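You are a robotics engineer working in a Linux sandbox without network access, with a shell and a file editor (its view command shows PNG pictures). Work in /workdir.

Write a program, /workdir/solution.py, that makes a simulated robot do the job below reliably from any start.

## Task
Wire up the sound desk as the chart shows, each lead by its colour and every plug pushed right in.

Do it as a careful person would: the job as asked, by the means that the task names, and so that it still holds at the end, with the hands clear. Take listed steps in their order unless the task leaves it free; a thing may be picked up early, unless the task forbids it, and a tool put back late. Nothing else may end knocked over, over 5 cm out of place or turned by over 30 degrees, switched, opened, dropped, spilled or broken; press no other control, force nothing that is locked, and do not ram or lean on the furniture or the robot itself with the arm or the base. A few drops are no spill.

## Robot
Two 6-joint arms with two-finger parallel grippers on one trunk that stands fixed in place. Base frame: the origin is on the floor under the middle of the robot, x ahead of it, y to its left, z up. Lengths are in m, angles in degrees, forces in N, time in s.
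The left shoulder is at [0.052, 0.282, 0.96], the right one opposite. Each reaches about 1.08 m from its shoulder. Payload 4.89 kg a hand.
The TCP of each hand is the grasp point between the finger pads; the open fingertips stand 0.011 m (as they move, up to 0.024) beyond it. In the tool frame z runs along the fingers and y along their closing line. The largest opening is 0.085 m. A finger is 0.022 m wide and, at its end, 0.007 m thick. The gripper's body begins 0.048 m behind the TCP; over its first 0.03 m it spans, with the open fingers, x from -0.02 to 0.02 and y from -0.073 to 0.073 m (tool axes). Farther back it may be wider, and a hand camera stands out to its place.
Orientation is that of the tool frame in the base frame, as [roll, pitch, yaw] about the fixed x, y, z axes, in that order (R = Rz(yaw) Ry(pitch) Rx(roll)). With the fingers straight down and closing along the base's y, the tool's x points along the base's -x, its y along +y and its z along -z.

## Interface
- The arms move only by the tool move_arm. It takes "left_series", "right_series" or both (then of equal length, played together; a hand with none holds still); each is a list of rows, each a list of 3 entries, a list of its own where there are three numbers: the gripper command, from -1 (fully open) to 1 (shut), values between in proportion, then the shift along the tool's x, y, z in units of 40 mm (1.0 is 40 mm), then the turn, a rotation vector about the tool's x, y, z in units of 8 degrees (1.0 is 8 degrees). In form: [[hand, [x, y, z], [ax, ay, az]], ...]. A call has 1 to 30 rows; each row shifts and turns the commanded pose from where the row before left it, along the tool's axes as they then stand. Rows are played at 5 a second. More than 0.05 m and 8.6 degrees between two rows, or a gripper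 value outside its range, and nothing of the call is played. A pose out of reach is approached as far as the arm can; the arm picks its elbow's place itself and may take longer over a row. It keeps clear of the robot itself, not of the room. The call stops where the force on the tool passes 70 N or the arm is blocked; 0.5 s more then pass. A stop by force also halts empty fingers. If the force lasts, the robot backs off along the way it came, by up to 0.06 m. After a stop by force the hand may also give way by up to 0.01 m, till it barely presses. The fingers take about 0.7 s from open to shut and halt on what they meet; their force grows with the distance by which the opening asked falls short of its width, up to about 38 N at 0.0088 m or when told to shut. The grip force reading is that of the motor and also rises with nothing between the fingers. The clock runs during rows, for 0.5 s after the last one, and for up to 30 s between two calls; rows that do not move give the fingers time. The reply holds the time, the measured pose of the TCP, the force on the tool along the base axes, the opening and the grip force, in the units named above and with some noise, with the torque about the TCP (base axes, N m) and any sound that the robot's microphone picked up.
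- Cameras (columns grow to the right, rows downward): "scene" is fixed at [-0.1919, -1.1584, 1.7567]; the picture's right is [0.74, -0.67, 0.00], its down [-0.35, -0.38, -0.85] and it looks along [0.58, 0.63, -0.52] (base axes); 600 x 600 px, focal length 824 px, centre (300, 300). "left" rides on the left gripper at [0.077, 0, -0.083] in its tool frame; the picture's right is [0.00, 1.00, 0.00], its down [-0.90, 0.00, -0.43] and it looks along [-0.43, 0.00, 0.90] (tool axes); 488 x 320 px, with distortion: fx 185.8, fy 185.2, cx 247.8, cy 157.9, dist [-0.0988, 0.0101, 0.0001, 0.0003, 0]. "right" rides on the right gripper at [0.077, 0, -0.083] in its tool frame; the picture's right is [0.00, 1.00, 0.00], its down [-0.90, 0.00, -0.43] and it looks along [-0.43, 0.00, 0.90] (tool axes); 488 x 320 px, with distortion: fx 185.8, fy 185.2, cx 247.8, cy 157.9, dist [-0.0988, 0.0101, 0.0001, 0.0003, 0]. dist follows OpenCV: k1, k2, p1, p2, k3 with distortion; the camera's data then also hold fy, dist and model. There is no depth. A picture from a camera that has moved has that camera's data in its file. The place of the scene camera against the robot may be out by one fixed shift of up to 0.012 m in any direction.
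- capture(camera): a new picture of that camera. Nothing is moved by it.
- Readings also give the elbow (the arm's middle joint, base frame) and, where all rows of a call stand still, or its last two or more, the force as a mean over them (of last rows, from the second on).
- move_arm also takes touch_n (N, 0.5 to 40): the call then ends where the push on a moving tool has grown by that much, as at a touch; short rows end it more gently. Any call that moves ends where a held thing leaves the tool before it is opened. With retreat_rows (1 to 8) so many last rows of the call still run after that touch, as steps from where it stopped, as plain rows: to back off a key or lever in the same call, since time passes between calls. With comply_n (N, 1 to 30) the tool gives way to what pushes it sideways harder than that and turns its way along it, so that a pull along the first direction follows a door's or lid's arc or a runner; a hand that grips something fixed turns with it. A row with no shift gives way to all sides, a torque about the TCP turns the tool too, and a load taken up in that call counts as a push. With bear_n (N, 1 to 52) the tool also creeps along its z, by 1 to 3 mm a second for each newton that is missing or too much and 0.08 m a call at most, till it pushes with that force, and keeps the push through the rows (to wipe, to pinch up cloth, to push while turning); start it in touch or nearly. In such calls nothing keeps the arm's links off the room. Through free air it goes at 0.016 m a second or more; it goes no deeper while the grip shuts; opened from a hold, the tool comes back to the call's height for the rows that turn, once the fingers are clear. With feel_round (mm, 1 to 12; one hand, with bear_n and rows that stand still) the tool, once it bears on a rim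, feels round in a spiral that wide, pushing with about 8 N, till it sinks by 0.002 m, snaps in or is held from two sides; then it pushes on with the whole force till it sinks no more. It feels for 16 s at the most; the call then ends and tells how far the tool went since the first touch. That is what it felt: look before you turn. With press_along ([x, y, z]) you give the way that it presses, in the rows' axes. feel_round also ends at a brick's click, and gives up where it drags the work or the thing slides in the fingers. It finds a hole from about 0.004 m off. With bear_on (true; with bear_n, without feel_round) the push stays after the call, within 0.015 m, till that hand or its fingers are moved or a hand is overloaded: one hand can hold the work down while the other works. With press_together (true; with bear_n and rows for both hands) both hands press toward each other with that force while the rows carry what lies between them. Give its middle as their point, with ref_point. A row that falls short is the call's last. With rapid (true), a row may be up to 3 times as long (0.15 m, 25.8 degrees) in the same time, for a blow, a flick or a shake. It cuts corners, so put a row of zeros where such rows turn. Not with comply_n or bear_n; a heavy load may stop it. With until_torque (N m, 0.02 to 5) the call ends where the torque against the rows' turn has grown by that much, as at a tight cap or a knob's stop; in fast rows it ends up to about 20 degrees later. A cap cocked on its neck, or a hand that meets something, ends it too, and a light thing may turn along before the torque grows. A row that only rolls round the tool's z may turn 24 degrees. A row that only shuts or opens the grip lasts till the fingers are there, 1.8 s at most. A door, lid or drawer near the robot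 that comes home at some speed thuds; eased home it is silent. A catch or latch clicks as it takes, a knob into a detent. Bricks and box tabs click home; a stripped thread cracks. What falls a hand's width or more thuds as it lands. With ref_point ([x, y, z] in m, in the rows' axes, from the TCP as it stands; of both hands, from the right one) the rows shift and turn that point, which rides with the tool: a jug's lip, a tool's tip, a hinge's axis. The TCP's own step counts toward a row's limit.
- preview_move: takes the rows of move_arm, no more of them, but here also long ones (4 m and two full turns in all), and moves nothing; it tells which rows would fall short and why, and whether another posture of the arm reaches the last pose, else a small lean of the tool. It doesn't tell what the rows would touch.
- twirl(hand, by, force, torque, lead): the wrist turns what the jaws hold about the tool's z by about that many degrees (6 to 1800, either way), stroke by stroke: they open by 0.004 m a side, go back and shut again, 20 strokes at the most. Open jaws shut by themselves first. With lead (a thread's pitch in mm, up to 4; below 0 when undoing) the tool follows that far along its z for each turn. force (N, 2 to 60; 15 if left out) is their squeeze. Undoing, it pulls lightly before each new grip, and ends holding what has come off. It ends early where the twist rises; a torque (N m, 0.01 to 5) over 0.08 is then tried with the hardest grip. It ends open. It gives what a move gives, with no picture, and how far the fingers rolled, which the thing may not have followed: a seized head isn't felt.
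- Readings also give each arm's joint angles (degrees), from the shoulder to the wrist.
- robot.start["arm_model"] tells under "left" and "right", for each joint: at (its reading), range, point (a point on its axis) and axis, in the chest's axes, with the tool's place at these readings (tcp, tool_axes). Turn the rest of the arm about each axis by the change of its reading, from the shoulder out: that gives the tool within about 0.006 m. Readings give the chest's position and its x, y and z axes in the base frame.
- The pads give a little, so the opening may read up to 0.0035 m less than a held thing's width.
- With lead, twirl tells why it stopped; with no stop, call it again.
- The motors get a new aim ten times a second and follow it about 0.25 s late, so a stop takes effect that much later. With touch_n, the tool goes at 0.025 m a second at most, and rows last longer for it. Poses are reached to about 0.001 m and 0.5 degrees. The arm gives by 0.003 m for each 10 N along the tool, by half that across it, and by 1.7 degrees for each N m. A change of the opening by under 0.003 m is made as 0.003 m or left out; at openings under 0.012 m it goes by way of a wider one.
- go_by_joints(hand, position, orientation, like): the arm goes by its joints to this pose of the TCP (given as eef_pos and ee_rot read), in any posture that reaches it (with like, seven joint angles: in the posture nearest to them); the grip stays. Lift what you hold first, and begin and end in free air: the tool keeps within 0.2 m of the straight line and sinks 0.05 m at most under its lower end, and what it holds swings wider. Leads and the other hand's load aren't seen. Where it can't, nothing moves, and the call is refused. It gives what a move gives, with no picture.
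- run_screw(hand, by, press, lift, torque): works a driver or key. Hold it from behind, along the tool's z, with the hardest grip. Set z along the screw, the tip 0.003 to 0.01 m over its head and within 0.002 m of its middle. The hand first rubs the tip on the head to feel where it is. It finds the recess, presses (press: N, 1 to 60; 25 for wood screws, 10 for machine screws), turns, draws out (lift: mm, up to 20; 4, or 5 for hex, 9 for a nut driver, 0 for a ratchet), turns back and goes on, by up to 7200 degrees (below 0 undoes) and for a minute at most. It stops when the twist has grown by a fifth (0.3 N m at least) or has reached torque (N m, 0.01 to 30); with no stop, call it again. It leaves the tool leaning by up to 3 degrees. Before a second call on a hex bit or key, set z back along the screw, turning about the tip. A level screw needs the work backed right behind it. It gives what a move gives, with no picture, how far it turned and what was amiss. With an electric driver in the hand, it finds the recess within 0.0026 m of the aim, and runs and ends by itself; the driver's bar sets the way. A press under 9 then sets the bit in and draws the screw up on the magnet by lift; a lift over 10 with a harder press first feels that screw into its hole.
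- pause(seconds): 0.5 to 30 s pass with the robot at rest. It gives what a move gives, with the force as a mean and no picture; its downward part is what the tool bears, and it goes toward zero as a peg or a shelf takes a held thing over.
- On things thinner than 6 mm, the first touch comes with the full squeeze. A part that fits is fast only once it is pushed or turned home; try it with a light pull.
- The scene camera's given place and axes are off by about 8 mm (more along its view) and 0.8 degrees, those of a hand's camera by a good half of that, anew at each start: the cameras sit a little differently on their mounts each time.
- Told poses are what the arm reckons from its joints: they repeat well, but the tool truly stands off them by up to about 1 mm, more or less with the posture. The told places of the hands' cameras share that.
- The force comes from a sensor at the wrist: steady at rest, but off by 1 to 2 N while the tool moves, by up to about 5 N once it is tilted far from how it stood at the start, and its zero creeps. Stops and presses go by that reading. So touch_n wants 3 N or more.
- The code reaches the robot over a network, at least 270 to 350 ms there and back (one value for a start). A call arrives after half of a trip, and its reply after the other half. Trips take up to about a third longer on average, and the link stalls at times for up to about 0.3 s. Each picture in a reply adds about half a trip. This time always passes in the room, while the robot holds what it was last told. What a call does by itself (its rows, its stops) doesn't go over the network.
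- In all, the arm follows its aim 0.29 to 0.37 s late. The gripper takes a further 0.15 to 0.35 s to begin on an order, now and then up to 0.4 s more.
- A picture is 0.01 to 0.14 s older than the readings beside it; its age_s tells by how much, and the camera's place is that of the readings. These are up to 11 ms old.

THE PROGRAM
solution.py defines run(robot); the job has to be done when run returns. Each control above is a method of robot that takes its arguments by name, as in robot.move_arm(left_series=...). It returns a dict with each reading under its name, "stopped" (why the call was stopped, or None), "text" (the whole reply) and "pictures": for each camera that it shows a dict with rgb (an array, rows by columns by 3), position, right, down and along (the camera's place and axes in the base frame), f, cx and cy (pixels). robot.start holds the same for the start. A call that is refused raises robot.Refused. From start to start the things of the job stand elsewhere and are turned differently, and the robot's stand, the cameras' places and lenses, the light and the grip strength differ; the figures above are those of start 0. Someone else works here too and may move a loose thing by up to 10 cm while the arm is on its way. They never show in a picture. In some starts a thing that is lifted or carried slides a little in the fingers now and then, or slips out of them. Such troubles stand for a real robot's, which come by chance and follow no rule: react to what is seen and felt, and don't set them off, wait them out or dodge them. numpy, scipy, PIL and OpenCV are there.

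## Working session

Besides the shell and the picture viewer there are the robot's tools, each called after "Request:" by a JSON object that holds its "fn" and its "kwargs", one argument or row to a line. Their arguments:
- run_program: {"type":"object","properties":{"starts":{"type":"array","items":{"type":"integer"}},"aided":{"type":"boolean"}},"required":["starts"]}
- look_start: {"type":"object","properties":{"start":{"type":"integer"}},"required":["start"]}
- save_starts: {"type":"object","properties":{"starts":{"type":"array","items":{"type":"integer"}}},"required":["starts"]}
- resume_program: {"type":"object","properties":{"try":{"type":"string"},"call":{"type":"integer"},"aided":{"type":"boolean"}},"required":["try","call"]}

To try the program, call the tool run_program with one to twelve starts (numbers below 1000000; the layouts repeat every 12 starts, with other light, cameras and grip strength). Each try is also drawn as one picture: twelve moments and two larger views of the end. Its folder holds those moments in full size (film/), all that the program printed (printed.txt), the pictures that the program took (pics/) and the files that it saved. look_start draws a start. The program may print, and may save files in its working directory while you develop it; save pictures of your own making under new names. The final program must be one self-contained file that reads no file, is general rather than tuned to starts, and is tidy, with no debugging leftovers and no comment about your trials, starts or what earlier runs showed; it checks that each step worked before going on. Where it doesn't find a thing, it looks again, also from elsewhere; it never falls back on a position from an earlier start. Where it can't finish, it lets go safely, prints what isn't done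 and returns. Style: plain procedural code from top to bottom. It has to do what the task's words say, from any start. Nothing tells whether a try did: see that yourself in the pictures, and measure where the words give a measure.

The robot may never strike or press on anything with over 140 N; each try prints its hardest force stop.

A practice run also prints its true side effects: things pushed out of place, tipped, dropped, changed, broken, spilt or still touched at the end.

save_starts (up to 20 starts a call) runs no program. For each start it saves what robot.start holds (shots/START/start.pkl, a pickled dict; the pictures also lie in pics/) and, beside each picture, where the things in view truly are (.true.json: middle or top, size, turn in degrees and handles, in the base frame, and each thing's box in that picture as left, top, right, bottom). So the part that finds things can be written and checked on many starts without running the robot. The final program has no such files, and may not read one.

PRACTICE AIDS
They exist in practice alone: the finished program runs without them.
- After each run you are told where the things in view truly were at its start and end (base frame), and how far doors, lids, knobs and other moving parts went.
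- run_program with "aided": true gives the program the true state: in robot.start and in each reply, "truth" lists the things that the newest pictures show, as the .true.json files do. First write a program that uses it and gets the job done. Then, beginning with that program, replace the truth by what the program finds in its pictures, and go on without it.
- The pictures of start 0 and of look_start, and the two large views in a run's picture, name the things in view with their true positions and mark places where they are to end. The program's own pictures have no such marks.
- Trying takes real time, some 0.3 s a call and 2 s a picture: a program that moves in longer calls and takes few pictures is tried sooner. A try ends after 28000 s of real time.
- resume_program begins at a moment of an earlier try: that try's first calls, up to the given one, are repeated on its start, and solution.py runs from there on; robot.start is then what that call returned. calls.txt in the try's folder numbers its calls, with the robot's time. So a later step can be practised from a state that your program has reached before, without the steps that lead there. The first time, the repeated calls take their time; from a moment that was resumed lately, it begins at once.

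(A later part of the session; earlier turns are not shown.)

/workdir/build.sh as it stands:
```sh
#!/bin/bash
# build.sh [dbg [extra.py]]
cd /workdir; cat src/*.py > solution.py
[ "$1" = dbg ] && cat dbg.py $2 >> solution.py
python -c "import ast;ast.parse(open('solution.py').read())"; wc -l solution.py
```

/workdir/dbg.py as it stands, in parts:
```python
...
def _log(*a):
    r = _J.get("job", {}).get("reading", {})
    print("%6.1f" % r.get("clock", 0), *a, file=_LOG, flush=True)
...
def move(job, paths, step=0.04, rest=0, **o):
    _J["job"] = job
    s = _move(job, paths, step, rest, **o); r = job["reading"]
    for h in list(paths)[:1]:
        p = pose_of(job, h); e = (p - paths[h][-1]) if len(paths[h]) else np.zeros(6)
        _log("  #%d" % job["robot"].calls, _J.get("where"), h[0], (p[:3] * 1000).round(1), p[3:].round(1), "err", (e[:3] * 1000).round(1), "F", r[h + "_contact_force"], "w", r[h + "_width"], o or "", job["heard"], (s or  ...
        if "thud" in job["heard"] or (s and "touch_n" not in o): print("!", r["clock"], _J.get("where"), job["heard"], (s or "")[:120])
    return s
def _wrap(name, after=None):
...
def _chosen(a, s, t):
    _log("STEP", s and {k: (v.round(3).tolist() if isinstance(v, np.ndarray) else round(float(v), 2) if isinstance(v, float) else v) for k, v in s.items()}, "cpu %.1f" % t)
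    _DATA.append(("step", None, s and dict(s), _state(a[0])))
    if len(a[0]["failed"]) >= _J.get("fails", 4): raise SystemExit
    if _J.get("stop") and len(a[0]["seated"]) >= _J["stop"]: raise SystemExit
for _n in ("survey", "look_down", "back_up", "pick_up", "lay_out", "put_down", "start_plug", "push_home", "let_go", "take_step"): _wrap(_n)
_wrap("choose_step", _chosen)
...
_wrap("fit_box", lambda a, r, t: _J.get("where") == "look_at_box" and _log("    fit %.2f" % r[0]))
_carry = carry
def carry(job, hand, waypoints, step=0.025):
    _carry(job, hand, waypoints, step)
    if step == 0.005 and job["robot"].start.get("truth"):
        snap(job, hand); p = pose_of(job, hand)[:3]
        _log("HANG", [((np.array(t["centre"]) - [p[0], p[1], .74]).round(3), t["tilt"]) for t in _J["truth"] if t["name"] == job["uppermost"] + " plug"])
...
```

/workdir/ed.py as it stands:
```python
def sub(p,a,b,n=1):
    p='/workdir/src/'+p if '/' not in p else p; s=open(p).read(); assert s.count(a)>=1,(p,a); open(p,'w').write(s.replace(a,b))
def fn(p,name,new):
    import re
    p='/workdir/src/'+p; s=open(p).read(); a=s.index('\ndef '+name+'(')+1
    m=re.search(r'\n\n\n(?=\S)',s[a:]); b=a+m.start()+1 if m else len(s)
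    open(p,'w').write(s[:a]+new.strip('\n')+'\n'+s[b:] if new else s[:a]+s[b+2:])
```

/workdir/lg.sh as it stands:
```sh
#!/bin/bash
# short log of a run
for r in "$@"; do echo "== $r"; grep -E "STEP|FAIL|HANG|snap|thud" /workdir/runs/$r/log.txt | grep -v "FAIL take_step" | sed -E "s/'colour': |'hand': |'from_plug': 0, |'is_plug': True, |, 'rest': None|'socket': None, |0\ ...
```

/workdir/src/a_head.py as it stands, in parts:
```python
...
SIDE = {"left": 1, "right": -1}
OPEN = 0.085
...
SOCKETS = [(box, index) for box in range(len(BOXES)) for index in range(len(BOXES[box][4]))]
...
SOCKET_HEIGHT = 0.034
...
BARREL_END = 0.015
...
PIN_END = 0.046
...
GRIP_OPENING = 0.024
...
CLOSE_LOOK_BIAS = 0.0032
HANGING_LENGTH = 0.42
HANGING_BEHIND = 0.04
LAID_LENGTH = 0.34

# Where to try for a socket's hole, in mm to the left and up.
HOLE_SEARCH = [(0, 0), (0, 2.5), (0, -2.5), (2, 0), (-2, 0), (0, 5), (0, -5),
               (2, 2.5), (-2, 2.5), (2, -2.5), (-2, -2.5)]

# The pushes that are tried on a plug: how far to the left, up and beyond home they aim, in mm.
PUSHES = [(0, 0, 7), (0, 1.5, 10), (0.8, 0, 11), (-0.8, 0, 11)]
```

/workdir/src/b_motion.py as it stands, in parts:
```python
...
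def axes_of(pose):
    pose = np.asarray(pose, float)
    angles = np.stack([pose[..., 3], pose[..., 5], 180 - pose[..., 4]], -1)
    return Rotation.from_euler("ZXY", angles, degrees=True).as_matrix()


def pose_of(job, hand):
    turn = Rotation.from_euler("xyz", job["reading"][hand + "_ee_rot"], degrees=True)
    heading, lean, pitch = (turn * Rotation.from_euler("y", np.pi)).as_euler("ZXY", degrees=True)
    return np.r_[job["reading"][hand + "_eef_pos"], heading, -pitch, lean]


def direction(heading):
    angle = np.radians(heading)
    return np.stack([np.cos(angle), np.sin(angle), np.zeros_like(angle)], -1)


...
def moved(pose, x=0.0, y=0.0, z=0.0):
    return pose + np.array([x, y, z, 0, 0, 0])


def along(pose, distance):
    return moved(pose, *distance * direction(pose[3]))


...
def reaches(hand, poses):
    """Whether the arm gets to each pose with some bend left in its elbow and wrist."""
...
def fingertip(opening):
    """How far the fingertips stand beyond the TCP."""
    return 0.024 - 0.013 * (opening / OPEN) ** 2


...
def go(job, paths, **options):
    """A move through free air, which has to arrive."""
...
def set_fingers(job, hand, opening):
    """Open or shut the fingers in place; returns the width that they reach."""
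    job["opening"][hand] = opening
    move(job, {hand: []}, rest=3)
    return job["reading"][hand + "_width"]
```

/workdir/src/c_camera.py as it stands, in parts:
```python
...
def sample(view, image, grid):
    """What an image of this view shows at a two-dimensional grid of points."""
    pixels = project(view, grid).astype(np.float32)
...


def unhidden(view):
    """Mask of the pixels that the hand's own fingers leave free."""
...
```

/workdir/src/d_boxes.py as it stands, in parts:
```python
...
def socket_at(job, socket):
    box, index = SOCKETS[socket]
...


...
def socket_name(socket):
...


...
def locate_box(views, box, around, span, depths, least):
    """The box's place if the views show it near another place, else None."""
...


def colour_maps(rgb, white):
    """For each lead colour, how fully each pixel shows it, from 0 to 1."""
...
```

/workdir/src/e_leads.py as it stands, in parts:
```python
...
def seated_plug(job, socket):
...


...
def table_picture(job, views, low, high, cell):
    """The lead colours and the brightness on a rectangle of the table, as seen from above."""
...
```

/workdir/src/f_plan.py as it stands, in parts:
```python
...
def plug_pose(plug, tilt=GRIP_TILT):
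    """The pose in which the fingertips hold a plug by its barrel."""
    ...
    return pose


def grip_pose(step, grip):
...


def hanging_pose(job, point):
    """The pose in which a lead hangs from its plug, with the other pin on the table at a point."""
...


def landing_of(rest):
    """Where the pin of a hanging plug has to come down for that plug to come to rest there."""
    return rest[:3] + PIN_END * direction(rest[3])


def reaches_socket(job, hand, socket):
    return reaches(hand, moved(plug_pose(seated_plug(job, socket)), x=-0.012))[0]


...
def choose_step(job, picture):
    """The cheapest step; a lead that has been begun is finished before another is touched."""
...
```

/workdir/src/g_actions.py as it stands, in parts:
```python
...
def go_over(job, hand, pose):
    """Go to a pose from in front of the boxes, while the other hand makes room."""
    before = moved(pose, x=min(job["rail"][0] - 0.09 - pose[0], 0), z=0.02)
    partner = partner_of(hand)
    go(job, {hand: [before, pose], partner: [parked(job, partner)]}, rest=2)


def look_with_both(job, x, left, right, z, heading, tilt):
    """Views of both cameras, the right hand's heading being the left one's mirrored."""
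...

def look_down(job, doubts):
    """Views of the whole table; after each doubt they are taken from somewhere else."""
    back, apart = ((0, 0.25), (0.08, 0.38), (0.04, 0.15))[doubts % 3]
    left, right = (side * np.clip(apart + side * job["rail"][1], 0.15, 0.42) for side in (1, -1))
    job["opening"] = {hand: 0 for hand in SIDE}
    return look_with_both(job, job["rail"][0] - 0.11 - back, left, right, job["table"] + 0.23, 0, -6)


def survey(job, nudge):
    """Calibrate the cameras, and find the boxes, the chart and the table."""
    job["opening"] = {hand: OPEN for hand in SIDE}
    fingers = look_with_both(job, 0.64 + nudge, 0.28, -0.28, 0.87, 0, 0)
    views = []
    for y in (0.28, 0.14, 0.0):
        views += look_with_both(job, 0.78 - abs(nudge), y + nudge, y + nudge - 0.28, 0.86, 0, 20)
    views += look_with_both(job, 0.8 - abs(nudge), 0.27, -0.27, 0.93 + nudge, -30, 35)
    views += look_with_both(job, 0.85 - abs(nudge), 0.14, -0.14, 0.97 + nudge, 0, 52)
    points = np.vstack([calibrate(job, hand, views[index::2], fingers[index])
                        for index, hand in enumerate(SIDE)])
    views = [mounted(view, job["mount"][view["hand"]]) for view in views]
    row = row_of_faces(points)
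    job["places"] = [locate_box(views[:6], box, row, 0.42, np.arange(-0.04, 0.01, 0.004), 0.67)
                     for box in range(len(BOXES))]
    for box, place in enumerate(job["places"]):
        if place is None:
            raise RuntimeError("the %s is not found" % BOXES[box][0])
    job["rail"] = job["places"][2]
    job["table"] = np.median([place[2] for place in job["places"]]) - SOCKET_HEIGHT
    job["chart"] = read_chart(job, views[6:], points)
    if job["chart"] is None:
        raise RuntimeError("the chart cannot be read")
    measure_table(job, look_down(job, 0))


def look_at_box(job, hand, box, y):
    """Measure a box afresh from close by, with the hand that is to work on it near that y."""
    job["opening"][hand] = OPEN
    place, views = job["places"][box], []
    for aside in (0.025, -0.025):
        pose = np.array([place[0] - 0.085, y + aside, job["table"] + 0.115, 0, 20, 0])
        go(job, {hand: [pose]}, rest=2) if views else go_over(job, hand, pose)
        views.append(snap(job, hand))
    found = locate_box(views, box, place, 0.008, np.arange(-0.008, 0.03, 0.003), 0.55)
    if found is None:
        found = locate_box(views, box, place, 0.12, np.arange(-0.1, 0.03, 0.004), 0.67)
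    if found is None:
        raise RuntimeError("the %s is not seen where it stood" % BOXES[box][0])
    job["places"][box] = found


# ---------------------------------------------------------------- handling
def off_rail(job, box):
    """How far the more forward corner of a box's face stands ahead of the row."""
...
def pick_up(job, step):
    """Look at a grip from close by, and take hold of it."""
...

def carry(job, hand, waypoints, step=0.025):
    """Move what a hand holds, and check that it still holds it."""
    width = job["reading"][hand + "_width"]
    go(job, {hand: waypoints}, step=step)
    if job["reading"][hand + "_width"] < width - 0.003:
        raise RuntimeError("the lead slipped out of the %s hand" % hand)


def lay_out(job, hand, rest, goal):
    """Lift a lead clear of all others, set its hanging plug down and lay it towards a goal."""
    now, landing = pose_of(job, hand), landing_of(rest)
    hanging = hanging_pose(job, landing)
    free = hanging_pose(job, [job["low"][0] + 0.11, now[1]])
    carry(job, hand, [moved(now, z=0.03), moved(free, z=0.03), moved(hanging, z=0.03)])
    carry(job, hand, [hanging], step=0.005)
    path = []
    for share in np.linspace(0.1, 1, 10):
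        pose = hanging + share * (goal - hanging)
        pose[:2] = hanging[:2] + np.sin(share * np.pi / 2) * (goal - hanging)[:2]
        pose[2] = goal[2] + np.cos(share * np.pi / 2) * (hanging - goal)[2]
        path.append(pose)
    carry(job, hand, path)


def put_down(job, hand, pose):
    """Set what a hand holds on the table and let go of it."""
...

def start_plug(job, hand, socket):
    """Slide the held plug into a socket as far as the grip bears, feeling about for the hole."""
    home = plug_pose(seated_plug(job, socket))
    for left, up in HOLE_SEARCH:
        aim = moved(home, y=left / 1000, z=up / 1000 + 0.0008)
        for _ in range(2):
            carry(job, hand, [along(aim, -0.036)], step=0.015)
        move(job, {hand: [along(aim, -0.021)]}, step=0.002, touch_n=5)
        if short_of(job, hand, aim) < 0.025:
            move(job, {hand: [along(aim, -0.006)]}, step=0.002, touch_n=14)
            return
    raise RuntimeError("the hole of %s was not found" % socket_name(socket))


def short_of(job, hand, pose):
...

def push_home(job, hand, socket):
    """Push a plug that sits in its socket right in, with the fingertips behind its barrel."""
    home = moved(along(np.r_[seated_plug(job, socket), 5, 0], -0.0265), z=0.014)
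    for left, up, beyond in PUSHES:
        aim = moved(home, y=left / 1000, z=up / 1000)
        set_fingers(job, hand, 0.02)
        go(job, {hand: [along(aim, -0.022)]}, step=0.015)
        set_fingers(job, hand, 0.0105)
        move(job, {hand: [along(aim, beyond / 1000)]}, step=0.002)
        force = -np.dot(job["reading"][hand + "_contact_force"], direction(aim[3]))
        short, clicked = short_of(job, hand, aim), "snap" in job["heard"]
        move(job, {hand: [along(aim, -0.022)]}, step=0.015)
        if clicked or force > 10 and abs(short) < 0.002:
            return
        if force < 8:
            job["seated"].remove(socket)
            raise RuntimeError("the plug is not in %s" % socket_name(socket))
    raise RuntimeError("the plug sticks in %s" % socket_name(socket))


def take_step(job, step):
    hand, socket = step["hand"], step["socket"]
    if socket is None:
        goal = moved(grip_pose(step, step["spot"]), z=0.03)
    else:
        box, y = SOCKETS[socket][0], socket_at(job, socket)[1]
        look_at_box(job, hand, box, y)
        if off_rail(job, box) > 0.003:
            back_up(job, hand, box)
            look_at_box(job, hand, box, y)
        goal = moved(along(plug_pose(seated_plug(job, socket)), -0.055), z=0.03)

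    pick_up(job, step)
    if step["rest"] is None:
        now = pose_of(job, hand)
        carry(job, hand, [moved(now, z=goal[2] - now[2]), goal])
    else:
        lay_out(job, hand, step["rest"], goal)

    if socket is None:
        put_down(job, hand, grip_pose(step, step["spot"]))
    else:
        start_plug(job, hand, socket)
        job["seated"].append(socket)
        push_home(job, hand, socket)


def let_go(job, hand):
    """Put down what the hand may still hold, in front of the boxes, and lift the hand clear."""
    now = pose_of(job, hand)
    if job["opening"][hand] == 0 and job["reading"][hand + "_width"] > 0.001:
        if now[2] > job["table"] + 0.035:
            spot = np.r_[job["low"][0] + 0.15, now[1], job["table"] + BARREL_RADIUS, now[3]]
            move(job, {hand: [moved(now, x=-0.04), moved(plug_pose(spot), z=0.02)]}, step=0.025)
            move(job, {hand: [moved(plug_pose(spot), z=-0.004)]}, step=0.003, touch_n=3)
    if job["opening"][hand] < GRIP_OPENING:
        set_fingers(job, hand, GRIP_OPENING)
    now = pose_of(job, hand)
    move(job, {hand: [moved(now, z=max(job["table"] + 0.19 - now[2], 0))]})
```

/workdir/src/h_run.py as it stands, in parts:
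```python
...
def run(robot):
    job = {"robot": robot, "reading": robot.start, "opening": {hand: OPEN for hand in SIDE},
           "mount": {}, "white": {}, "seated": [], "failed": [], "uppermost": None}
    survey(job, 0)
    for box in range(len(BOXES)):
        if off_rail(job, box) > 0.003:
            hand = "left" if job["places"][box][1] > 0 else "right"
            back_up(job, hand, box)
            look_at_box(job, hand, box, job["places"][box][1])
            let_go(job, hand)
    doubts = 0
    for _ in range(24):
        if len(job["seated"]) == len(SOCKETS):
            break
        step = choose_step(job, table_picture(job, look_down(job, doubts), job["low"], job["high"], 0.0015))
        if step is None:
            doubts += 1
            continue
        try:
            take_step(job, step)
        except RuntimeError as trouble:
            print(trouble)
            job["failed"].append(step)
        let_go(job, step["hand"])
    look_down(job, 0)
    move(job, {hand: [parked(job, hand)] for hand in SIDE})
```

```bash
cd /workdir
python - <<'EOF'
from ed import *
s=open('src/a_head.py').read(); s=s[:s.index('\n# The pushes that')]
s=s.replace('HANGING_LENGTH = 0.42','HANGING_LENGTH = 0.41').replace('HANGING_BEHIND = 0.04','HANGING_BEHIND = 0.045').replace('LAID_LENGTH = 0.34','LAID_LENGTH = 0.32')
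s=s[:s.index('HOLE_SEARCH')]+'''HOLE_SEARCH = [(0, 0), (0, -2), (0, 2), (2, 0), (-2, 0), (2, -2), (-2, -2), (2, 2), (-2, 2),
               (0, -4.5), (0, 4.5)]
'''
open('src/a_head.py','w').write(s)
sub('f_plan.py','return rest[:3] + PIN_END * direction(rest[3])','return rest[:3] + 0.06 * direction(rest[3])')
sub('f_plan.py','''def reaches_socket(job, hand, socket):
    return reaches(hand, moved(plug_pose(seated_plug(job, socket)), x=-0.012))[0]
''','''def pushing_pose(job, socket):
    """The pose in which the fingertips stand behind the barrel of a plug that is right in."""
    return moved(along(np.r_[seated_plug(job, socket), 5, 0], -0.0265), z=0.014)


def reaches_socket(job, hand, socket):
    return reaches(hand, along(pushing_pose(job, socket), 0.008))[0]
''')
open('src/e_leads.py','a').write('''

def plug_standout(job, views, socket):
    """How far the plug in a socket stands out from home, or None if no plug shows there."""
    seat, colour = seated_plug(job, socket), job["chart"][socket]
    forward, readings = direction(seat[3]), []
    outs, offsets = np.arange(-0.004, 0.026, 0.0005), np.r_[-7:-1, 1:9] / 1000
    for view in views:
        sight = np.cross(forward, np.cross(view["eye"] - seat[:3], forward))
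        line = (seat[:3] + 0.0045 * sight / np.linalg.norm(sight)
                + (offsets - outs[:, None] - BARREL_END)[..., None] * forward)
        if sample(view, unhidden(view), line).min() < 1:
            continue
        white = job["white"][view["hand"]]
        barrel = sample(view, colour_maps(view["rgb"], white)[colour], line[:, 6:]).mean(1)
        boot = sample(view, (view["rgb"] / white).max(2), line[:, :6]).mean(1)
        bright = sample(view, (view["rgb"] / white).max(2), line[:, 6:]).mean(1)
        score = barrel * (1 - boot / np.maximum(bright, 0.05))
        readings.append((score.max(), outs[score.argmax()]))
    score, out = max(readings, default=(0, None))
    return out if score > 0.35 else None
''')
fn('g_actions.py','start_plug','''
def press(job, hand, aim, limit):
    """Advance to a pose in short steps that give way sideways, till the push passes a limit.

    Near the pose a third of that push is enough. Returns the push, and whether a plug clicked.
    """
    forward, zero = direction(aim[3]), np.array(job["reading"][hand + "_contact_force"])
    force, push, clicked = np.zeros(3), 0, False
    for _ in range(16):
        short = short_of(job, hand, aim)
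        if short < -0.006 or push > (limit if short > 0.002 else limit / 3):
            break
        give = 0.00025 * (force + push * forward + [0, 0, 0.06 * push])
        move(job, {hand: [moved(pose_of(job, hand), *(0.003 * forward + give))]})
        force = job["reading"][hand + "_contact_force"] - zero
        push, clicked = -force @ forward, clicked or "snap" in job["heard"]
    move(job, {hand: [along(pose_of(job, hand), -0.00035 * push)]})
    return push, clicked


def start_plug(job, hand, socket):
    """Slide the held plug into a socket as far as the grip bears, feeling about for the hole."""
    home = plug_pose(seated_plug(job, socket))
    for left, up in HOLE_SEARCH:
        aim = moved(home, y=left / 1000, z=up / 1000)
        for _ in range(2):
            carry(job, hand, [along(aim, -0.036)], step=0.015)
        move(job, {hand: [along(aim, -0.022)]}, step=0.002, touch_n=5)
        if short_of(job, hand, aim) < 0.028:
            press(job, hand, along(aim, -0.005), 11)
        if short_of(job, hand, aim) < 0.021:
            return
    raise RuntimeError("the hole of %s was not found" % socket_name(socket))
''')
fn('g_actions.py','push_home','''
def push_home(job, hand, socket, standout):
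    """Push a plug that sits in its socket right in, with the fingertips behind its barrel."""
    home = pushing_pose(job, socket)
    set_fingers(job, hand, 0.02)
    go(job, {hand: [along(home, -standout - 0.006)]}, step=0.015)
    set_fingers(job, hand, 0.0105)
    push, clicked = press(job, hand, home, 45)
    short = short_of(job, hand, home)
    move(job, {hand: [along(pose_of(job, hand), -0.006)]})
    if not (push > 12 and (clicked or abs(short) < 0.002)):
        raise RuntimeError("the plug did not go home in %s" % socket_name(socket))


def secure(job, hand, socket):
    """Look whether a socket holds its plug, and push that home if it stands out."""
    box, y = SOCKETS[socket][0], socket_at(job, socket)[1]
    standout = plug_standout(job, look_at_box(job, hand, box, y), socket)
    job["seated"] = [other for other in job["seated"] if other != socket]
    if standout is not None:
        job["seated"].append(socket)
        if standout > 0.002:
            job["opening"][hand] = 0.02
            go(job, {hand: [moved(along(pushing_pose(job, socket), -standout - 0.006), z=0.03)]})
            push_home(job, hand, socket, standout)
''')
sub('g_actions.py','''    job["places"][box] = found
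''','''    job["places"][box] = found
    return views
''')
sub('g_actions.py','''        push_home(job, hand, socket)
''','''        push_home(job, hand, socket, short_of(job, hand, plug_pose(seated_plug(job, socket))))
''')
sub('g_actions.py','''    carry(job, hand, [moved(now, z=0.03), moved(free, z=0.03), moved(hanging, z=0.03)])
''','''    carry(job, hand, [moved(now, z=0.03), moved(free, z=0.1 - HANGING_LENGTH)])
    go(job, {hand: [moved(free, z=0.035)]}, step=0.025, touch_n=4)
    carry(job, hand, [moved(hanging, z=0.035)], step=0.02)
''')
sub('g_actions.py','''    job["rail"] = job["places"][2]
    job["table"] = np.median([place[2] for place in job["places"]]) - SOCKET_HEIGHT
''','''    job["rail"] = np.median(job["places"], axis=0)
    job["table"] = job["rail"][2] - SOCKET_HEIGHT
''')
fn('g_actions.py','let_go','''
def let_go(job, hand, spot=None):
    """Put down at a spot what the hand may still hold, and lift the hand clear."""
    now = pose_of(job, hand)
    holding = job["opening"][hand] == 0 and job["reading"][hand + "_width"] > 0.001
    if holding and spot is not None and now[2] > job["table"] + 0.035:
        pose = plug_pose(spot)
        move(job, {hand: [moved(now, x=-0.03), moved(now, x=-0.04, z=0.03), moved(pose, z=0.05),
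                          moved(pose, z=0.008)]}, step=0.025)
        move(job, {hand: [moved(pose, z=-0.004)]}, step=0.003, touch_n=3)
    if job["opening"][hand] < GRIP_OPENING:
        set_fingers(job, hand, GRIP_OPENING)
    now = pose_of(job, hand)
    move(job, {hand: [moved(now, z=max(job["table"] + 0.17 - now[2], 0))]})


def refuge_of(job, step):
    """Where a step's grip can be put down if the step fails."""
    if step["rest"] is None:
        return step["grip"]
    side = -np.sign(step["rest"][3])
    return np.r_[step["rest"][0], step["rest"][1] + 0.3 * side, step["rest"][2], 90 * side]
''')
sub('h_run.py','''            job["failed"].append(step)
        let_go(job, step["hand"])
''','''            job["failed"].append(step)
            let_go(job, step["hand"], refuge_of(job, step))
            if step["socket"] is not None:
                secure(job, step["hand"], step["socket"])
        let_go(job, step["hand"])
''')
sub('/workdir/dbg.py','"let_go", "take_step")','"let_go", "take_step", "secure")')
sub('/workdir/dbg.py','''_carry = carry''','''_wrap("press", lambda a, r, t: _log("PRESS", "%.0f N" % r[0], r[1], "short %.1f" % (1000 * short_of(a[0], a[1], a[2]))))
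_wrap("plug_standout", lambda a, r, t: _log("STANDOUT", a[2], r))
_carry = carry''')
sub('/workdir/dbg.py','if step == 0.005 and job["robot"].start.get("truth"):','if False:')
EOF
cat > rd.py <<'EOF'
from dev import *
def load(run):
    D=pickle.load(open(f'/workdir/runs/{run}/data.pkl','rb'))
    for d in D:
        if d[0]=='view':
            d[2]['rgb']=cv2.imdecode(d[2]['rgb'],1)
    return D
EOF
cat > t19.py <<'EOF'
from rd import *
for run in ['012_start13']:
    D=load(run); V=[d for d in D if d[0]=='view' and d[1]=='look_at_box']
    for a,b in zip(V[::2],V[1::2]):
        job=dict(b[3]); nxt=D[[id(d) for d in D].index(id(b))+1][3]; job['places']=nxt['places']
        o=''
        for k in range(10):
            if abs(socket_at(job,k)[1]-(a[2]['tcp'][1]+b[2]['tcp'][1])/2)<0.14:
                r=plug_standout(job,[a[2],b[2]],k); o+=f" {k}{'S' if k in job['seated'] else '-'}:{'no' if r is None else round(r*1000,1)}"
        print(b[2]['call'],o)
EOF
python t19.py
```

```text
28  2-:no 3-:no 4-:no 5-:no 6-:no 7-:no
57  5S:-1.0 6-:no 7-:no 8-:no 9-:no
82  1-:no 2-:no 3-:no 4-:no 5S:0.0
143  0-:no 1-:no 2-:no 3S:-3.0
185  1S:-1.5 2-:no 3S:-1.0 4-:no 5S:-0.5
240  1S:-1.0 2-:no 3S:-1.5 4-:no 5S:-0.5
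275  0-:no 1S:-2.5
317  2S:10.5 3S:-1.0 4-:no 5S:0.0 6-:no
372  2S:10.5 3S:-1.0 4-:no 5S:0.0 6-:no
400  4S:0.0 5S:0.0 6-:no 7S:-0.5 8-:no
442  6S:0.0 7S:0.5 8-:no 9-:no
```

```bash
cd /workdir && cat > src/h_run.py <<'EOF'


# ---------------------------------------------------------------- the job

def advance(job):
    """Do the next thing that the job needs; returns whether the job is seen to be done."""
    if "low" not in job:
        survey(job, (0, -0.02, 0.015)[job["troubles"] % 3])
    elif job["unsure"]:
        secure(job, job["unsure"][0])
    elif len(job["seated"]) < len(SOCKETS):
        picture = table_picture(job, look_down(job, job["troubles"]), job["low"], job["high"], 0.0015)
        step = choose_step(job, picture)
        if step is None:
            raise RuntimeError("no loose lead is seen that can be gripped")
        job["failed"].append(step)
        take_step(job, step)
        job["failed"].pop()
    else:
        job["unsure"] = doubtful_sockets(job)
        return not job["unsure"]
    return False


def run(robot):
    job = {"robot": robot, "reading": robot.start, "opening": {hand: OPEN for hand in SIDE},
           "mount": {}, "white": {}, "seated": [], "unsure": [], "failed": [], "troubles": 0,
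           "uppermost": None, "refuge": None}
    done = False
    for _ in range(MOST_STEPS):
        try:
            done = advance(job)
        except (RuntimeError, robot.Refused) as trouble:
            print("Setback:", trouble)
            job["troubles"] += 1
            job["unsure"] = job["unsure"][1:] + job["unsure"][:1]
        for hand in SIDE:
            let_go(job, hand)
        if done or job["troubles"] == MOST_TROUBLES:
            break

    job["opening"] = {hand: OPEN for hand in SIDE}
    move(job, {hand: [parked(hand)] for hand in SIDE})
    missing = [socket_name(socket) for socket in range(len(SOCKETS))
               if socket not in job["seated"] or socket in job["unsure"]]
    print("All plugs are in." if done else "Not done: " + (", ".join(missing) or "the last check"))
EOF
python - <<'EOF'
from ed import *
open('src/a_head.py','a').write('''
MOST_STEPS = 60
MOST_TROUBLES = 15
''')
fn('g_actions.py','parked','''
def parked(hand):
    return np.array([0.55, 0.45 * SIDE[hand], 1.02, 0, 0, 0])
''')
sub('g_actions.py','parked(job, partner)','parked(partner)')
fn('g_actions.py','look_down','''
def look_down(job, troubles):
    """Views of the whole table; after each trouble they are taken from somewhere else."""
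    back, apart = ((0.11, 0.25), (0.15, 0.33), (0.13, 0.18))[troubles % 3]
    left, right = (side * np.clip(apart + side * job["rail"][1], 0.15, 0.42) for side in (1, -1))
    job["opening"] = {hand: 0 for hand in SIDE}
    return look_with_both(job, job["rail"][0] - back, left, right, job["table"] + 0.23, 0, -6)


def look_at_faces(job, x, y):
    """Views of the boxes' faces, from three places of each hand along the row."""
    job["opening"] = {hand: OPEN for hand in SIDE}
    return [view for left in (0.28, 0.14, 0)
            for view in look_with_both(job, x, y + left, y + left - 0.28, 0.86, 0, 20)]
''')
sub('g_actions.py','''    views = []
    for y in (0.28, 0.14, 0.0):
        views += look_with_both(job, 0.78 - abs(nudge), y + nudge, y + nudge - 0.28, 0.86, 0, 20)
''','''    views = look_at_faces(job, 0.78 - abs(nudge), nudge)
''')
sub('g_actions.py','''    job["places"][box] = found
    return views
''','''    job["places"][box] = found
    return views


def doubtful_sockets(job):
    """Look at all boxes; returns the sockets in which no plug is seen to be right in."""
    views = look_at_faces(job, job["rail"][0] - 0.085, job["rail"][1])
    for box, place in enumerate(job["places"]):
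        found = locate_box(views, box, place, 0.008, np.arange(-0.012, 0.012, 0.003), 0.55)
        job["places"][box] = place if found is None else found
    standouts = [plug_standout(job, views, socket) for socket in range(len(SOCKETS))]
    return [socket for socket, out in enumerate(standouts) if out is None or out > RIGHT_IN]
''')
sub('a_head.py','LAID_LENGTH = 0.32\n','LAID_LENGTH = 0.32\nRIGHT_IN = 0.003\n')
fn('g_actions.py','secure','''
def secure(job, socket):
    """Look from close by whether a socket holds its plug, and push that home if it stands out."""
    y = socket_at(job, socket)[1]
    hand = "left" if y > 0 else "right"
    standout = plug_standout(job, look_at_box(job, hand, SOCKETS[socket][0], y), socket)
    job["seated"] = [other for other in job["seated"] if other != socket]
    if standout is not None:
        job["seated"].append(socket)
        job["opening"][hand] = 0.02
        go(job, {hand: [moved(along(pushing_pose(job, socket), -standout - 0.006), z=0.03)]})
        push_home(job, hand, socket, standout)
    job["unsure"].remove(socket)
''')
fn('g_actions.py','back_up','''
def back_up(job, hand, socket):
    """Slide a socket's box back against the rail, which then holds it while the plug goes in."""
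    job["opening"][hand] = 0.03
    pose = np.r_[socket_at(job, socket), job["rail"][3], 20, 0]
    pose[:3] += axes_of(pose) @ [0.011, 0, -fingertip(0.03)]
    go(job, {hand: [moved(along(pose, -0.015), z=0.03), along(pose, -0.012)]})
    way = off_rail(job, SOCKETS[socket][0])
    move(job, {hand: [along(pose, way + 0.006)]}, step=0.003, touch_n=12)
    move(job, {hand: [along(pose, -0.012), moved(along(pose, -0.015), z=0.04)]})
''')
fn('g_actions.py','take_step','''
def take_step(job, step):
    hand, socket, rest = step["hand"], step["socket"], step["rest"]
    if socket is None:
        goal = moved(grip_pose(step, step["spot"]), z=0.03)
    else:
        box, y = SOCKETS[socket][0], socket_at(job, socket)[1]
        look_at_box(job, hand, box, y)
        if off_rail(job, box) > 0.003:
            back_up(job, hand, socket)
            look_at_box(job, hand, box, y)
        goal = moved(along(plug_pose(seated_plug(job, socket)), -0.055), z=0.03)

    job["refuge"] = step["grip"]
    pick_up(job, step)
    if rest is None:
        now = pose_of(job, hand)
        carry(job, hand, [moved(now, z=goal[2] - now[2]), goal])
    else:
        hoist(job, hand)
        side = -np.sign(rest[3])
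        job["refuge"] = np.r_[rest[:3] + [0, 0.3 * side, 0], 90 * side]
        lay_out(job, hand, rest, goal)

    if socket is None:
        put_down(job, hand, grip_pose(step, step["spot"]))
    else:
        job["unsure"].append(socket)
        start_plug(job, hand, socket)
        job["seated"].append(socket)
        push_home(job, hand, socket, short_of(job, hand, plug_pose(seated_plug(job, socket))))
        job["unsure"].remove(socket)
''')
fn('g_actions.py','lay_out','''
def hoist(job, hand):
    """Draw a lead by its plug from under the others until it hangs free; stops if it is caught."""
    now = pose_of(job, hand)
    hanging = hanging_pose(job, [job["low"][0] + 0.11, now[1]])
    carry(job, hand, [moved(now, z=0.03), moved(hanging, z=0.1 - HANGING_LENGTH)])
    go(job, {hand: [moved(hanging, z=0.035)]}, step=0.025, touch_n=4)


def lay_out(job, hand, rest, goal):
    """Set the hanging plug of a lead down, and lay the lead from there in an arc to a goal."""
    hanging = hanging_pose(job, landing_of(rest))
    carry(job, hand, [moved(hanging, z=0.035)], step=0.02)
    carry(job, hand, [hanging], step=0.005)
    path = []
    for share in np.linspace(0.1, 1, 10):
        pose = hanging + share * (goal - hanging)
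        pose[:2] = hanging[:2] + np.sin(share * np.pi / 2) * (goal - hanging)[:2]
        pose[2] = goal[2] + np.cos(share * np.pi / 2) * (hanging - goal)[2]
        path.append(pose)
    carry(job, hand, path)
''')
fn('g_actions.py','refuge_of','')
fn('g_actions.py','let_go','''
def let_go(job, hand):
    """Put down in a safe place what a hand may still hold, and lift the hand clear."""
    now = pose_of(job, hand)
    if "low" not in job or now[2] > job["table"] + 0.1 and not holds(job, hand):
        return
    if holds(job, hand) and now[2] > job["table"] + 0.035:
        pose = plug_pose(job["refuge"])
        move(job, {hand: [moved(now, x=-0.03), moved(now, x=-0.04, z=0.03), moved(pose, z=0.05),
                          moved(pose, z=0.008)]}, step=0.025)
        move(job, {hand: [moved(pose, z=-0.004)]}, step=0.003, touch_n=3)
    if job["opening"][hand] < GRIP_OPENING:
        set_fingers(job, hand, GRIP_OPENING)
    now = pose_of(job, hand)
    move(job, {hand: [moved(now, z=job["table"] + 0.17 - now[2])]})
''')
sub('g_actions.py','''def carry(''','''def holds(job, hand):
    return job["opening"][hand] == 0 and job["reading"][hand + "_width"] > 0.001


def carry(''')
sub('/workdir/dbg.py','"lay_out", ','"lay_out", "hoist", "doubtful_sockets", ')
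sub('/workdir/dbg.py','len(a[0]["failed"]) >=','a[0]["troubles"] >=')
EOF
tail -5 src/g_actions.py; ./build.sh dbg
cat > lg.sh <<'EOF'
#!/bin/bash
# short log of a run
for r in "$@"; do echo "== $r"; python /workdir/lg.py $r; done
EOF
cat > lg.py <<'EOF'
import sys,re
o=''; tries=0
for l in open(f'/workdir/runs/{sys.argv[1]}/log.txt'):
    t=l.split()[0]
    if ' STEP ' in l:
        if 'None cpu' in l: o+=f'\n{t} NONE'; continue
        s=eval(l[l.index('{'):l.rindex('}')+1]); f=lambda p:'(%.2f %.2f %d)'%(p[0],p[1],p[3])
        o+=f"\n{t[:-2]} {s['colour'][0]}{s['hand'][0].upper()} {'cord' if not s['is_plug'] else ''}{f(s['grip'])}>{'S%d'%s['socket'] if s['socket'] is not None else f(s['spot'])}{' rest'+f(s['rest']) if s['rest'] else ''} c{s['cost']:.1f}"
    elif 'start_plug' in l and "'touch_n': 5" in l: o+=' .'
    elif 'PRESS' in l: p=l.split(); o+=f" {p[2]}N{'*' if p[4]=='True' else ''}{float(p[6]):+.0f}"
    elif 'FAIL' in l and 'take_step' not in l: o+=' FAIL@'+t+' '+' '.join(l.split()[2:])[:90]
    elif 'STANDOUT' in l: p=l.split(); o+=f" [{p[2]}:{'no' if p[3]=='None' else round(float(p[3])*1000)}]"
    elif 'back_up' in l and 'touch_n' in l: o+=' BACKUP'
    elif 'thud' in l: o+=' THUD@'+t
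print(o[1:])
EOF
```

```text
        move(job, {hand: [moved(pose, z=-0.004)]}, step=0.003, touch_n=3)
    if job["opening"][hand] < GRIP_OPENING:
        set_fingers(job, hand, GRIP_OPENING)
    now = pose_of(job, hand)
    move(job, {hand: [moved(now, z=job["table"] + 0.17 - now[2])]})
1274 solution.py
```

Request:
{"fn": "run_program", "kwargs": {
  "starts": [12,14,21,23],
  "aided": true
}}

```text
start 12: the program ran to its end; ended at 1026 s after 506 calls; force stops 0; side effects: none; picture: runs/015_start12/film.png
truly, at the start (base frame, m): yellow lead middle [0.846, -0.263, 0.743]; yellow plug middle [0.831, -0.071, 0.747], turned 5.0 degrees; yellow plug middle [0.858, -0.456, 0.747], turned -177.0 degrees; green lead middle [0.661, 0.204, 0.743]; green plug middle [0.692, 0.394, 0.747], turned -6.0 degrees; green plug middle [0.631, 0.013, 0.747], turned 130.0 degrees; blue lead middle [0.809, 0.229, 0.745]; blue plug middle [0.818, 0.422, 0.747], turned 173.0 degrees; blue plug middle [0.804, 0.036, 0.747], turned -8.0 degrees; red lead middle [0.664, -0.15, 0.743]; red plug middle [0.668, 0.043, 0.747], turned -1.0 degrees; red plug middle [0.659, -0.343, 0.747], turned 178.0 degrees; purple lead middle [0.806, 0.206, 0.743]; purple plug middle [0.864, 0.389, 0.747], turned -17.0 degrees; purple plug middle [0.748, 0.023, 0.747], turned 165.0 degrees; wireless receiver middle [0.909, 0.239, 0.802], turned -85.0 degrees
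truly, at the end (base frame, m): yellow lead middle [0.759, 0.168, 0.759]; yellow plug middle [0.861, 0.241, 0.774], turned -90.0 degrees; yellow plug middle [0.861, 0.082, 0.774], turned -95.0 degrees; green lead middle [0.756, 0.087, 0.757]; green plug middle [0.861, 0.152, 0.774], turned -90.0 degrees; green plug middle [0.861, 0.04, 0.774], turned 92.0 degrees; blue lead middle [0.755, -0.062, 0.759]; blue plug middle [0.861, -0.002, 0.774], turned 87.0 degrees; blue plug middle [0.861, -0.105, 0.774], turned -91.0 degrees; red lead middle [0.755, -0.088, 0.757]; red plug middle [0.861, -0.147, 0.774], turned 89.0 degrees; red plug middle [0.861, -0.044, 0.774], turned -92.0 degrees; purple lead middle [0.752, -0.235, 0.759]; purple plug middle [0.861, -0.189, 0.774], turned -90.0 degrees; purple plug middle [0.86, -0.268, 0.774], turned -92.0 degrees
All plugs are in.
seated 10 steps 13 clock 1025.4

start 14: the program ran to its end; ended at 1019 s after 512 calls; force stops 0; side effects: none; picture: runs/015_start14/film.png
truly, at the start (base frame, m): yellow lead middle [0.856, -0.325, 0.747]; yellow plug middle [0.796, -0.145, 0.747], turned 0.0 degrees; yellow plug middle [0.897, -0.51, 0.747], turned -172.0 degrees; green lead middle [0.721, 0.209, 0.743]; green plug middle [0.724, 0.397, 0.747], turned -170.0 degrees; green plug middle [0.683, 0.022, 0.747], turned -7.0 degrees; blue lead middle [0.841, 0.177, 0.743]; blue plug middle [0.844, 0.37, 0.747], turned 179.0 degrees; blue plug middle [0.84, -0.016, 0.747], turned 0.0 degrees; red lead middle [0.657, -0.234, 0.743]; red plug middle [0.629, -0.042, 0.747], turned 8.0 degrees; red plug middle [0.682, -0.425, 0.747], turned -173.0 degrees; purple lead middle [0.707, 0.21, 0.745];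 purple plug middle [0.68, 0.402, 0.747], turned -175.0 degrees; purple plug middle [0.745, 0.021, 0.747], turned 13.0 degrees
truly, at the end (base frame, m): yellow lead middle [0.759, 0.173, 0.762]; yellow plug middle [0.861, 0.245, 0.774], turned -92.0 degrees; yellow plug middle [0.861, 0.082, 0.774], turned -92.0 degrees; green lead middle [0.755, 0.087, 0.758]; green plug middle [0.861, 0.04, 0.774], turned 88.0 degrees; green plug middle [0.861, 0.152, 0.774], turned 90.0 degrees; blue lead middle [0.754, -0.062, 0.76]; blue plug middle [0.861, -0.105, 0.774], turned -106.0 degrees; blue plug middle [0.861, -0.002, 0.774], turned 91.0 degrees; red lead middle [0.754, -0.087, 0.759]; red plug middle [0.861, -0.044, 0.774], turned -88.0 degrees; red plug middle [0.861, -0.147, 0.774], turned -90.0 degrees; purple lead middle [0.754, -0.255, 0.758]; purple plug middle [0.861, -0.189, 0.774], turned -89.0 degrees; purple plug middle [0.857, -0.297, 0.774], turned -82.0 degrees
All plugs are in.
seated 10 steps 13 clock 1019.1

start 21: the program ran to its end; ended at 1171 s after 627 calls; force stops 0; side effects: none; picture: runs/015_start21/film.png
truly, at the start (base frame, m): yellow lead middle [0.821, -0.317, 0.743]; yellow plug middle [0.805, -0.124, 0.747], turned 5.0 degrees; yellow plug middle [0.835, -0.509, 0.747], turned -176.0 degrees; green lead middle [0.622, 0.176, 0.743]; green plug middle [0.634, 0.369, 0.747], turned 0.0 degrees; green plug middle [0.61, -0.017, 0.747], turned 136.0 degrees; blue lead middle [0.818, 0.159, 0.743]; blue plug middle [0.822, 0.352, 0.747], turned 178.0 degrees; blue plug middle [0.816, -0.034, 0.747], turned 0.0 degrees; red lead middle [0.738, -0.272, 0.743]; red plug middle [0.71, -0.08, 0.747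], turned 9.0 degrees; red plug middle [0.764, -0.463, 0.747], turned -173.0 degrees; purple lead middle [0.841, 0.252, 0.743]; purple plug middle [0.849, 0.445, 0.747], turned -2.0 degrees; purple plug middle [0.833, 0.059, 0.747], turned 177.0 degrees; wireless receiver middle [0.9, 0.234, 0.802], turned -90.0 degrees
truly, at the end (base frame, m): yellow lead middle [0.758, 0.164, 0.76]; yellow plug middle [0.861, 0.234, 0.774], turned -89.0 degrees; yellow plug middle [0.861, 0.082, 0.774], turned -94.0 degrees; green lead middle [0.756, 0.087, 0.757]; green plug middle [0.861, 0.152, 0.774], turned -91.0 degrees; green plug middle [0.861, 0.04, 0.774], turned -97.0 degrees; blue lead middle [0.744, -0.063, 0.756]; blue plug middle [0.861, -0.002, 0.774], turned -80.0 degrees; blue plug middle [0.837, -0.109, 0.769], turned 143.0 degrees; red lead middle [0.754, -0.089, 0.758]; red plug middle [0.861, -0.044, 0.774], turned -88.0 degrees; red plug middle [0.861, -0.148, 0.774], turned -91.0 degrees; purple lead middle [0.755, -0.238, 0.756]; purple plug middle [0.861, -0.19, 0.774], turned -89.0 degrees; purple plug middle [0.861, -0.263, 0.774], turned -90.0 degrees; studio speaker middle [0.921, -0.262, 0.808], turned -90.0 degrees
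Setback: the plug did not go home in RECEIVER OUT
Setback: no loose lead is seen that can be gripped
Setback: the hole of RECORDER LEFT was not found
Setback: the plug did not go home in RECORDER LEFT
seated 9 steps 17 clock 1169.4

start 23: the program ran to its end; ended at 588 s after 311 calls; force stops 0; side effects: none; picture: runs/015_start23/film.png
truly, at the start (base frame, m): yellow lead middle [0.786, -0.394, 0.743]; yellow plug middle [0.77, -0.201, 0.747], turned 5.0 degrees; yellow plug middle [0.8, -0.586, 0.747], turned -176.0 degrees; green lead middle [0.657, 0.041, 0.743]; green plug middle [0.699, 0.229, 0.747], turned -9.0 degrees; green plug middle [0.615, -0.147, 0.747], turned 127.0 degrees; blue lead middle [0.804, 0.038, 0.743]; blue plug middle [0.802, 0.231, 0.747], turned -180.0 degrees; blue plug middle [0.808, -0.155, 0.747], turned 1.0 degrees; red lead middle [0.701, -0.278, 0.743]; red plug middle [0.71, -0.085, 0.747], turned -2.0 degrees; red plug middle [0.691, -0.47, 0.747], turned 177.0 degrees; purple lead middle [0.764, 0.157, 0.743]; purple plug middle [0.773, 0.349, 0.747], turned -2.0 degrees; purple plug middle [0.753, -0.036, 0.747], turned 176.0 degrees
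truly, at the end (base frame, m): yellow lead middle [0.629, 0.113, 0.743]; yellow plug middle [0.643, 0.297, 0.747], turned -24.0 degrees; yellow plug middle [0.673, -0.073, 0.747], turned -164.0 degrees; green lead middle [0.754, -0.013, 0.757]; green plug middle [0.861, 0.052, 0.774], turned 89.0 degrees; green plug middle [0.858, -0.061, 0.774], turned 116.0 degrees; blue lead middle [0.804, 0.038, 0.743]; blue plug middle [0.802, 0.231, 0.747], turned -180.0 degrees; blue plug middle [0.808, -0.155, 0.747], turned 2.0 degrees; red lead middle [0.755, -0.19, 0.757]; red plug middle [0.861, -0.247, 0.774], turned 90.0 degrees; red plug middle [0.86, -0.145, 0.774], turned -92.0 degrees; purple lead middle [0.764, 0.157, 0.743]; purple plug middle [0.773, 0.349, 0.747], turned -2.0 degrees; purple plug middle [0.753, -0.036, 0.747], turned 176.0 degrees; studio speaker middle [0.92, -0.363, 0.808], turned -90.0 degrees
Setback: the plug did not go home in JINGLES OUT
Setback: the plug did not go home in JINGLES OUT
Setback: the plug did not go home in JINGLES OUT
Setback: the hole of MIXER MIC was not found
seated 4 steps 6 clock 586.9
```

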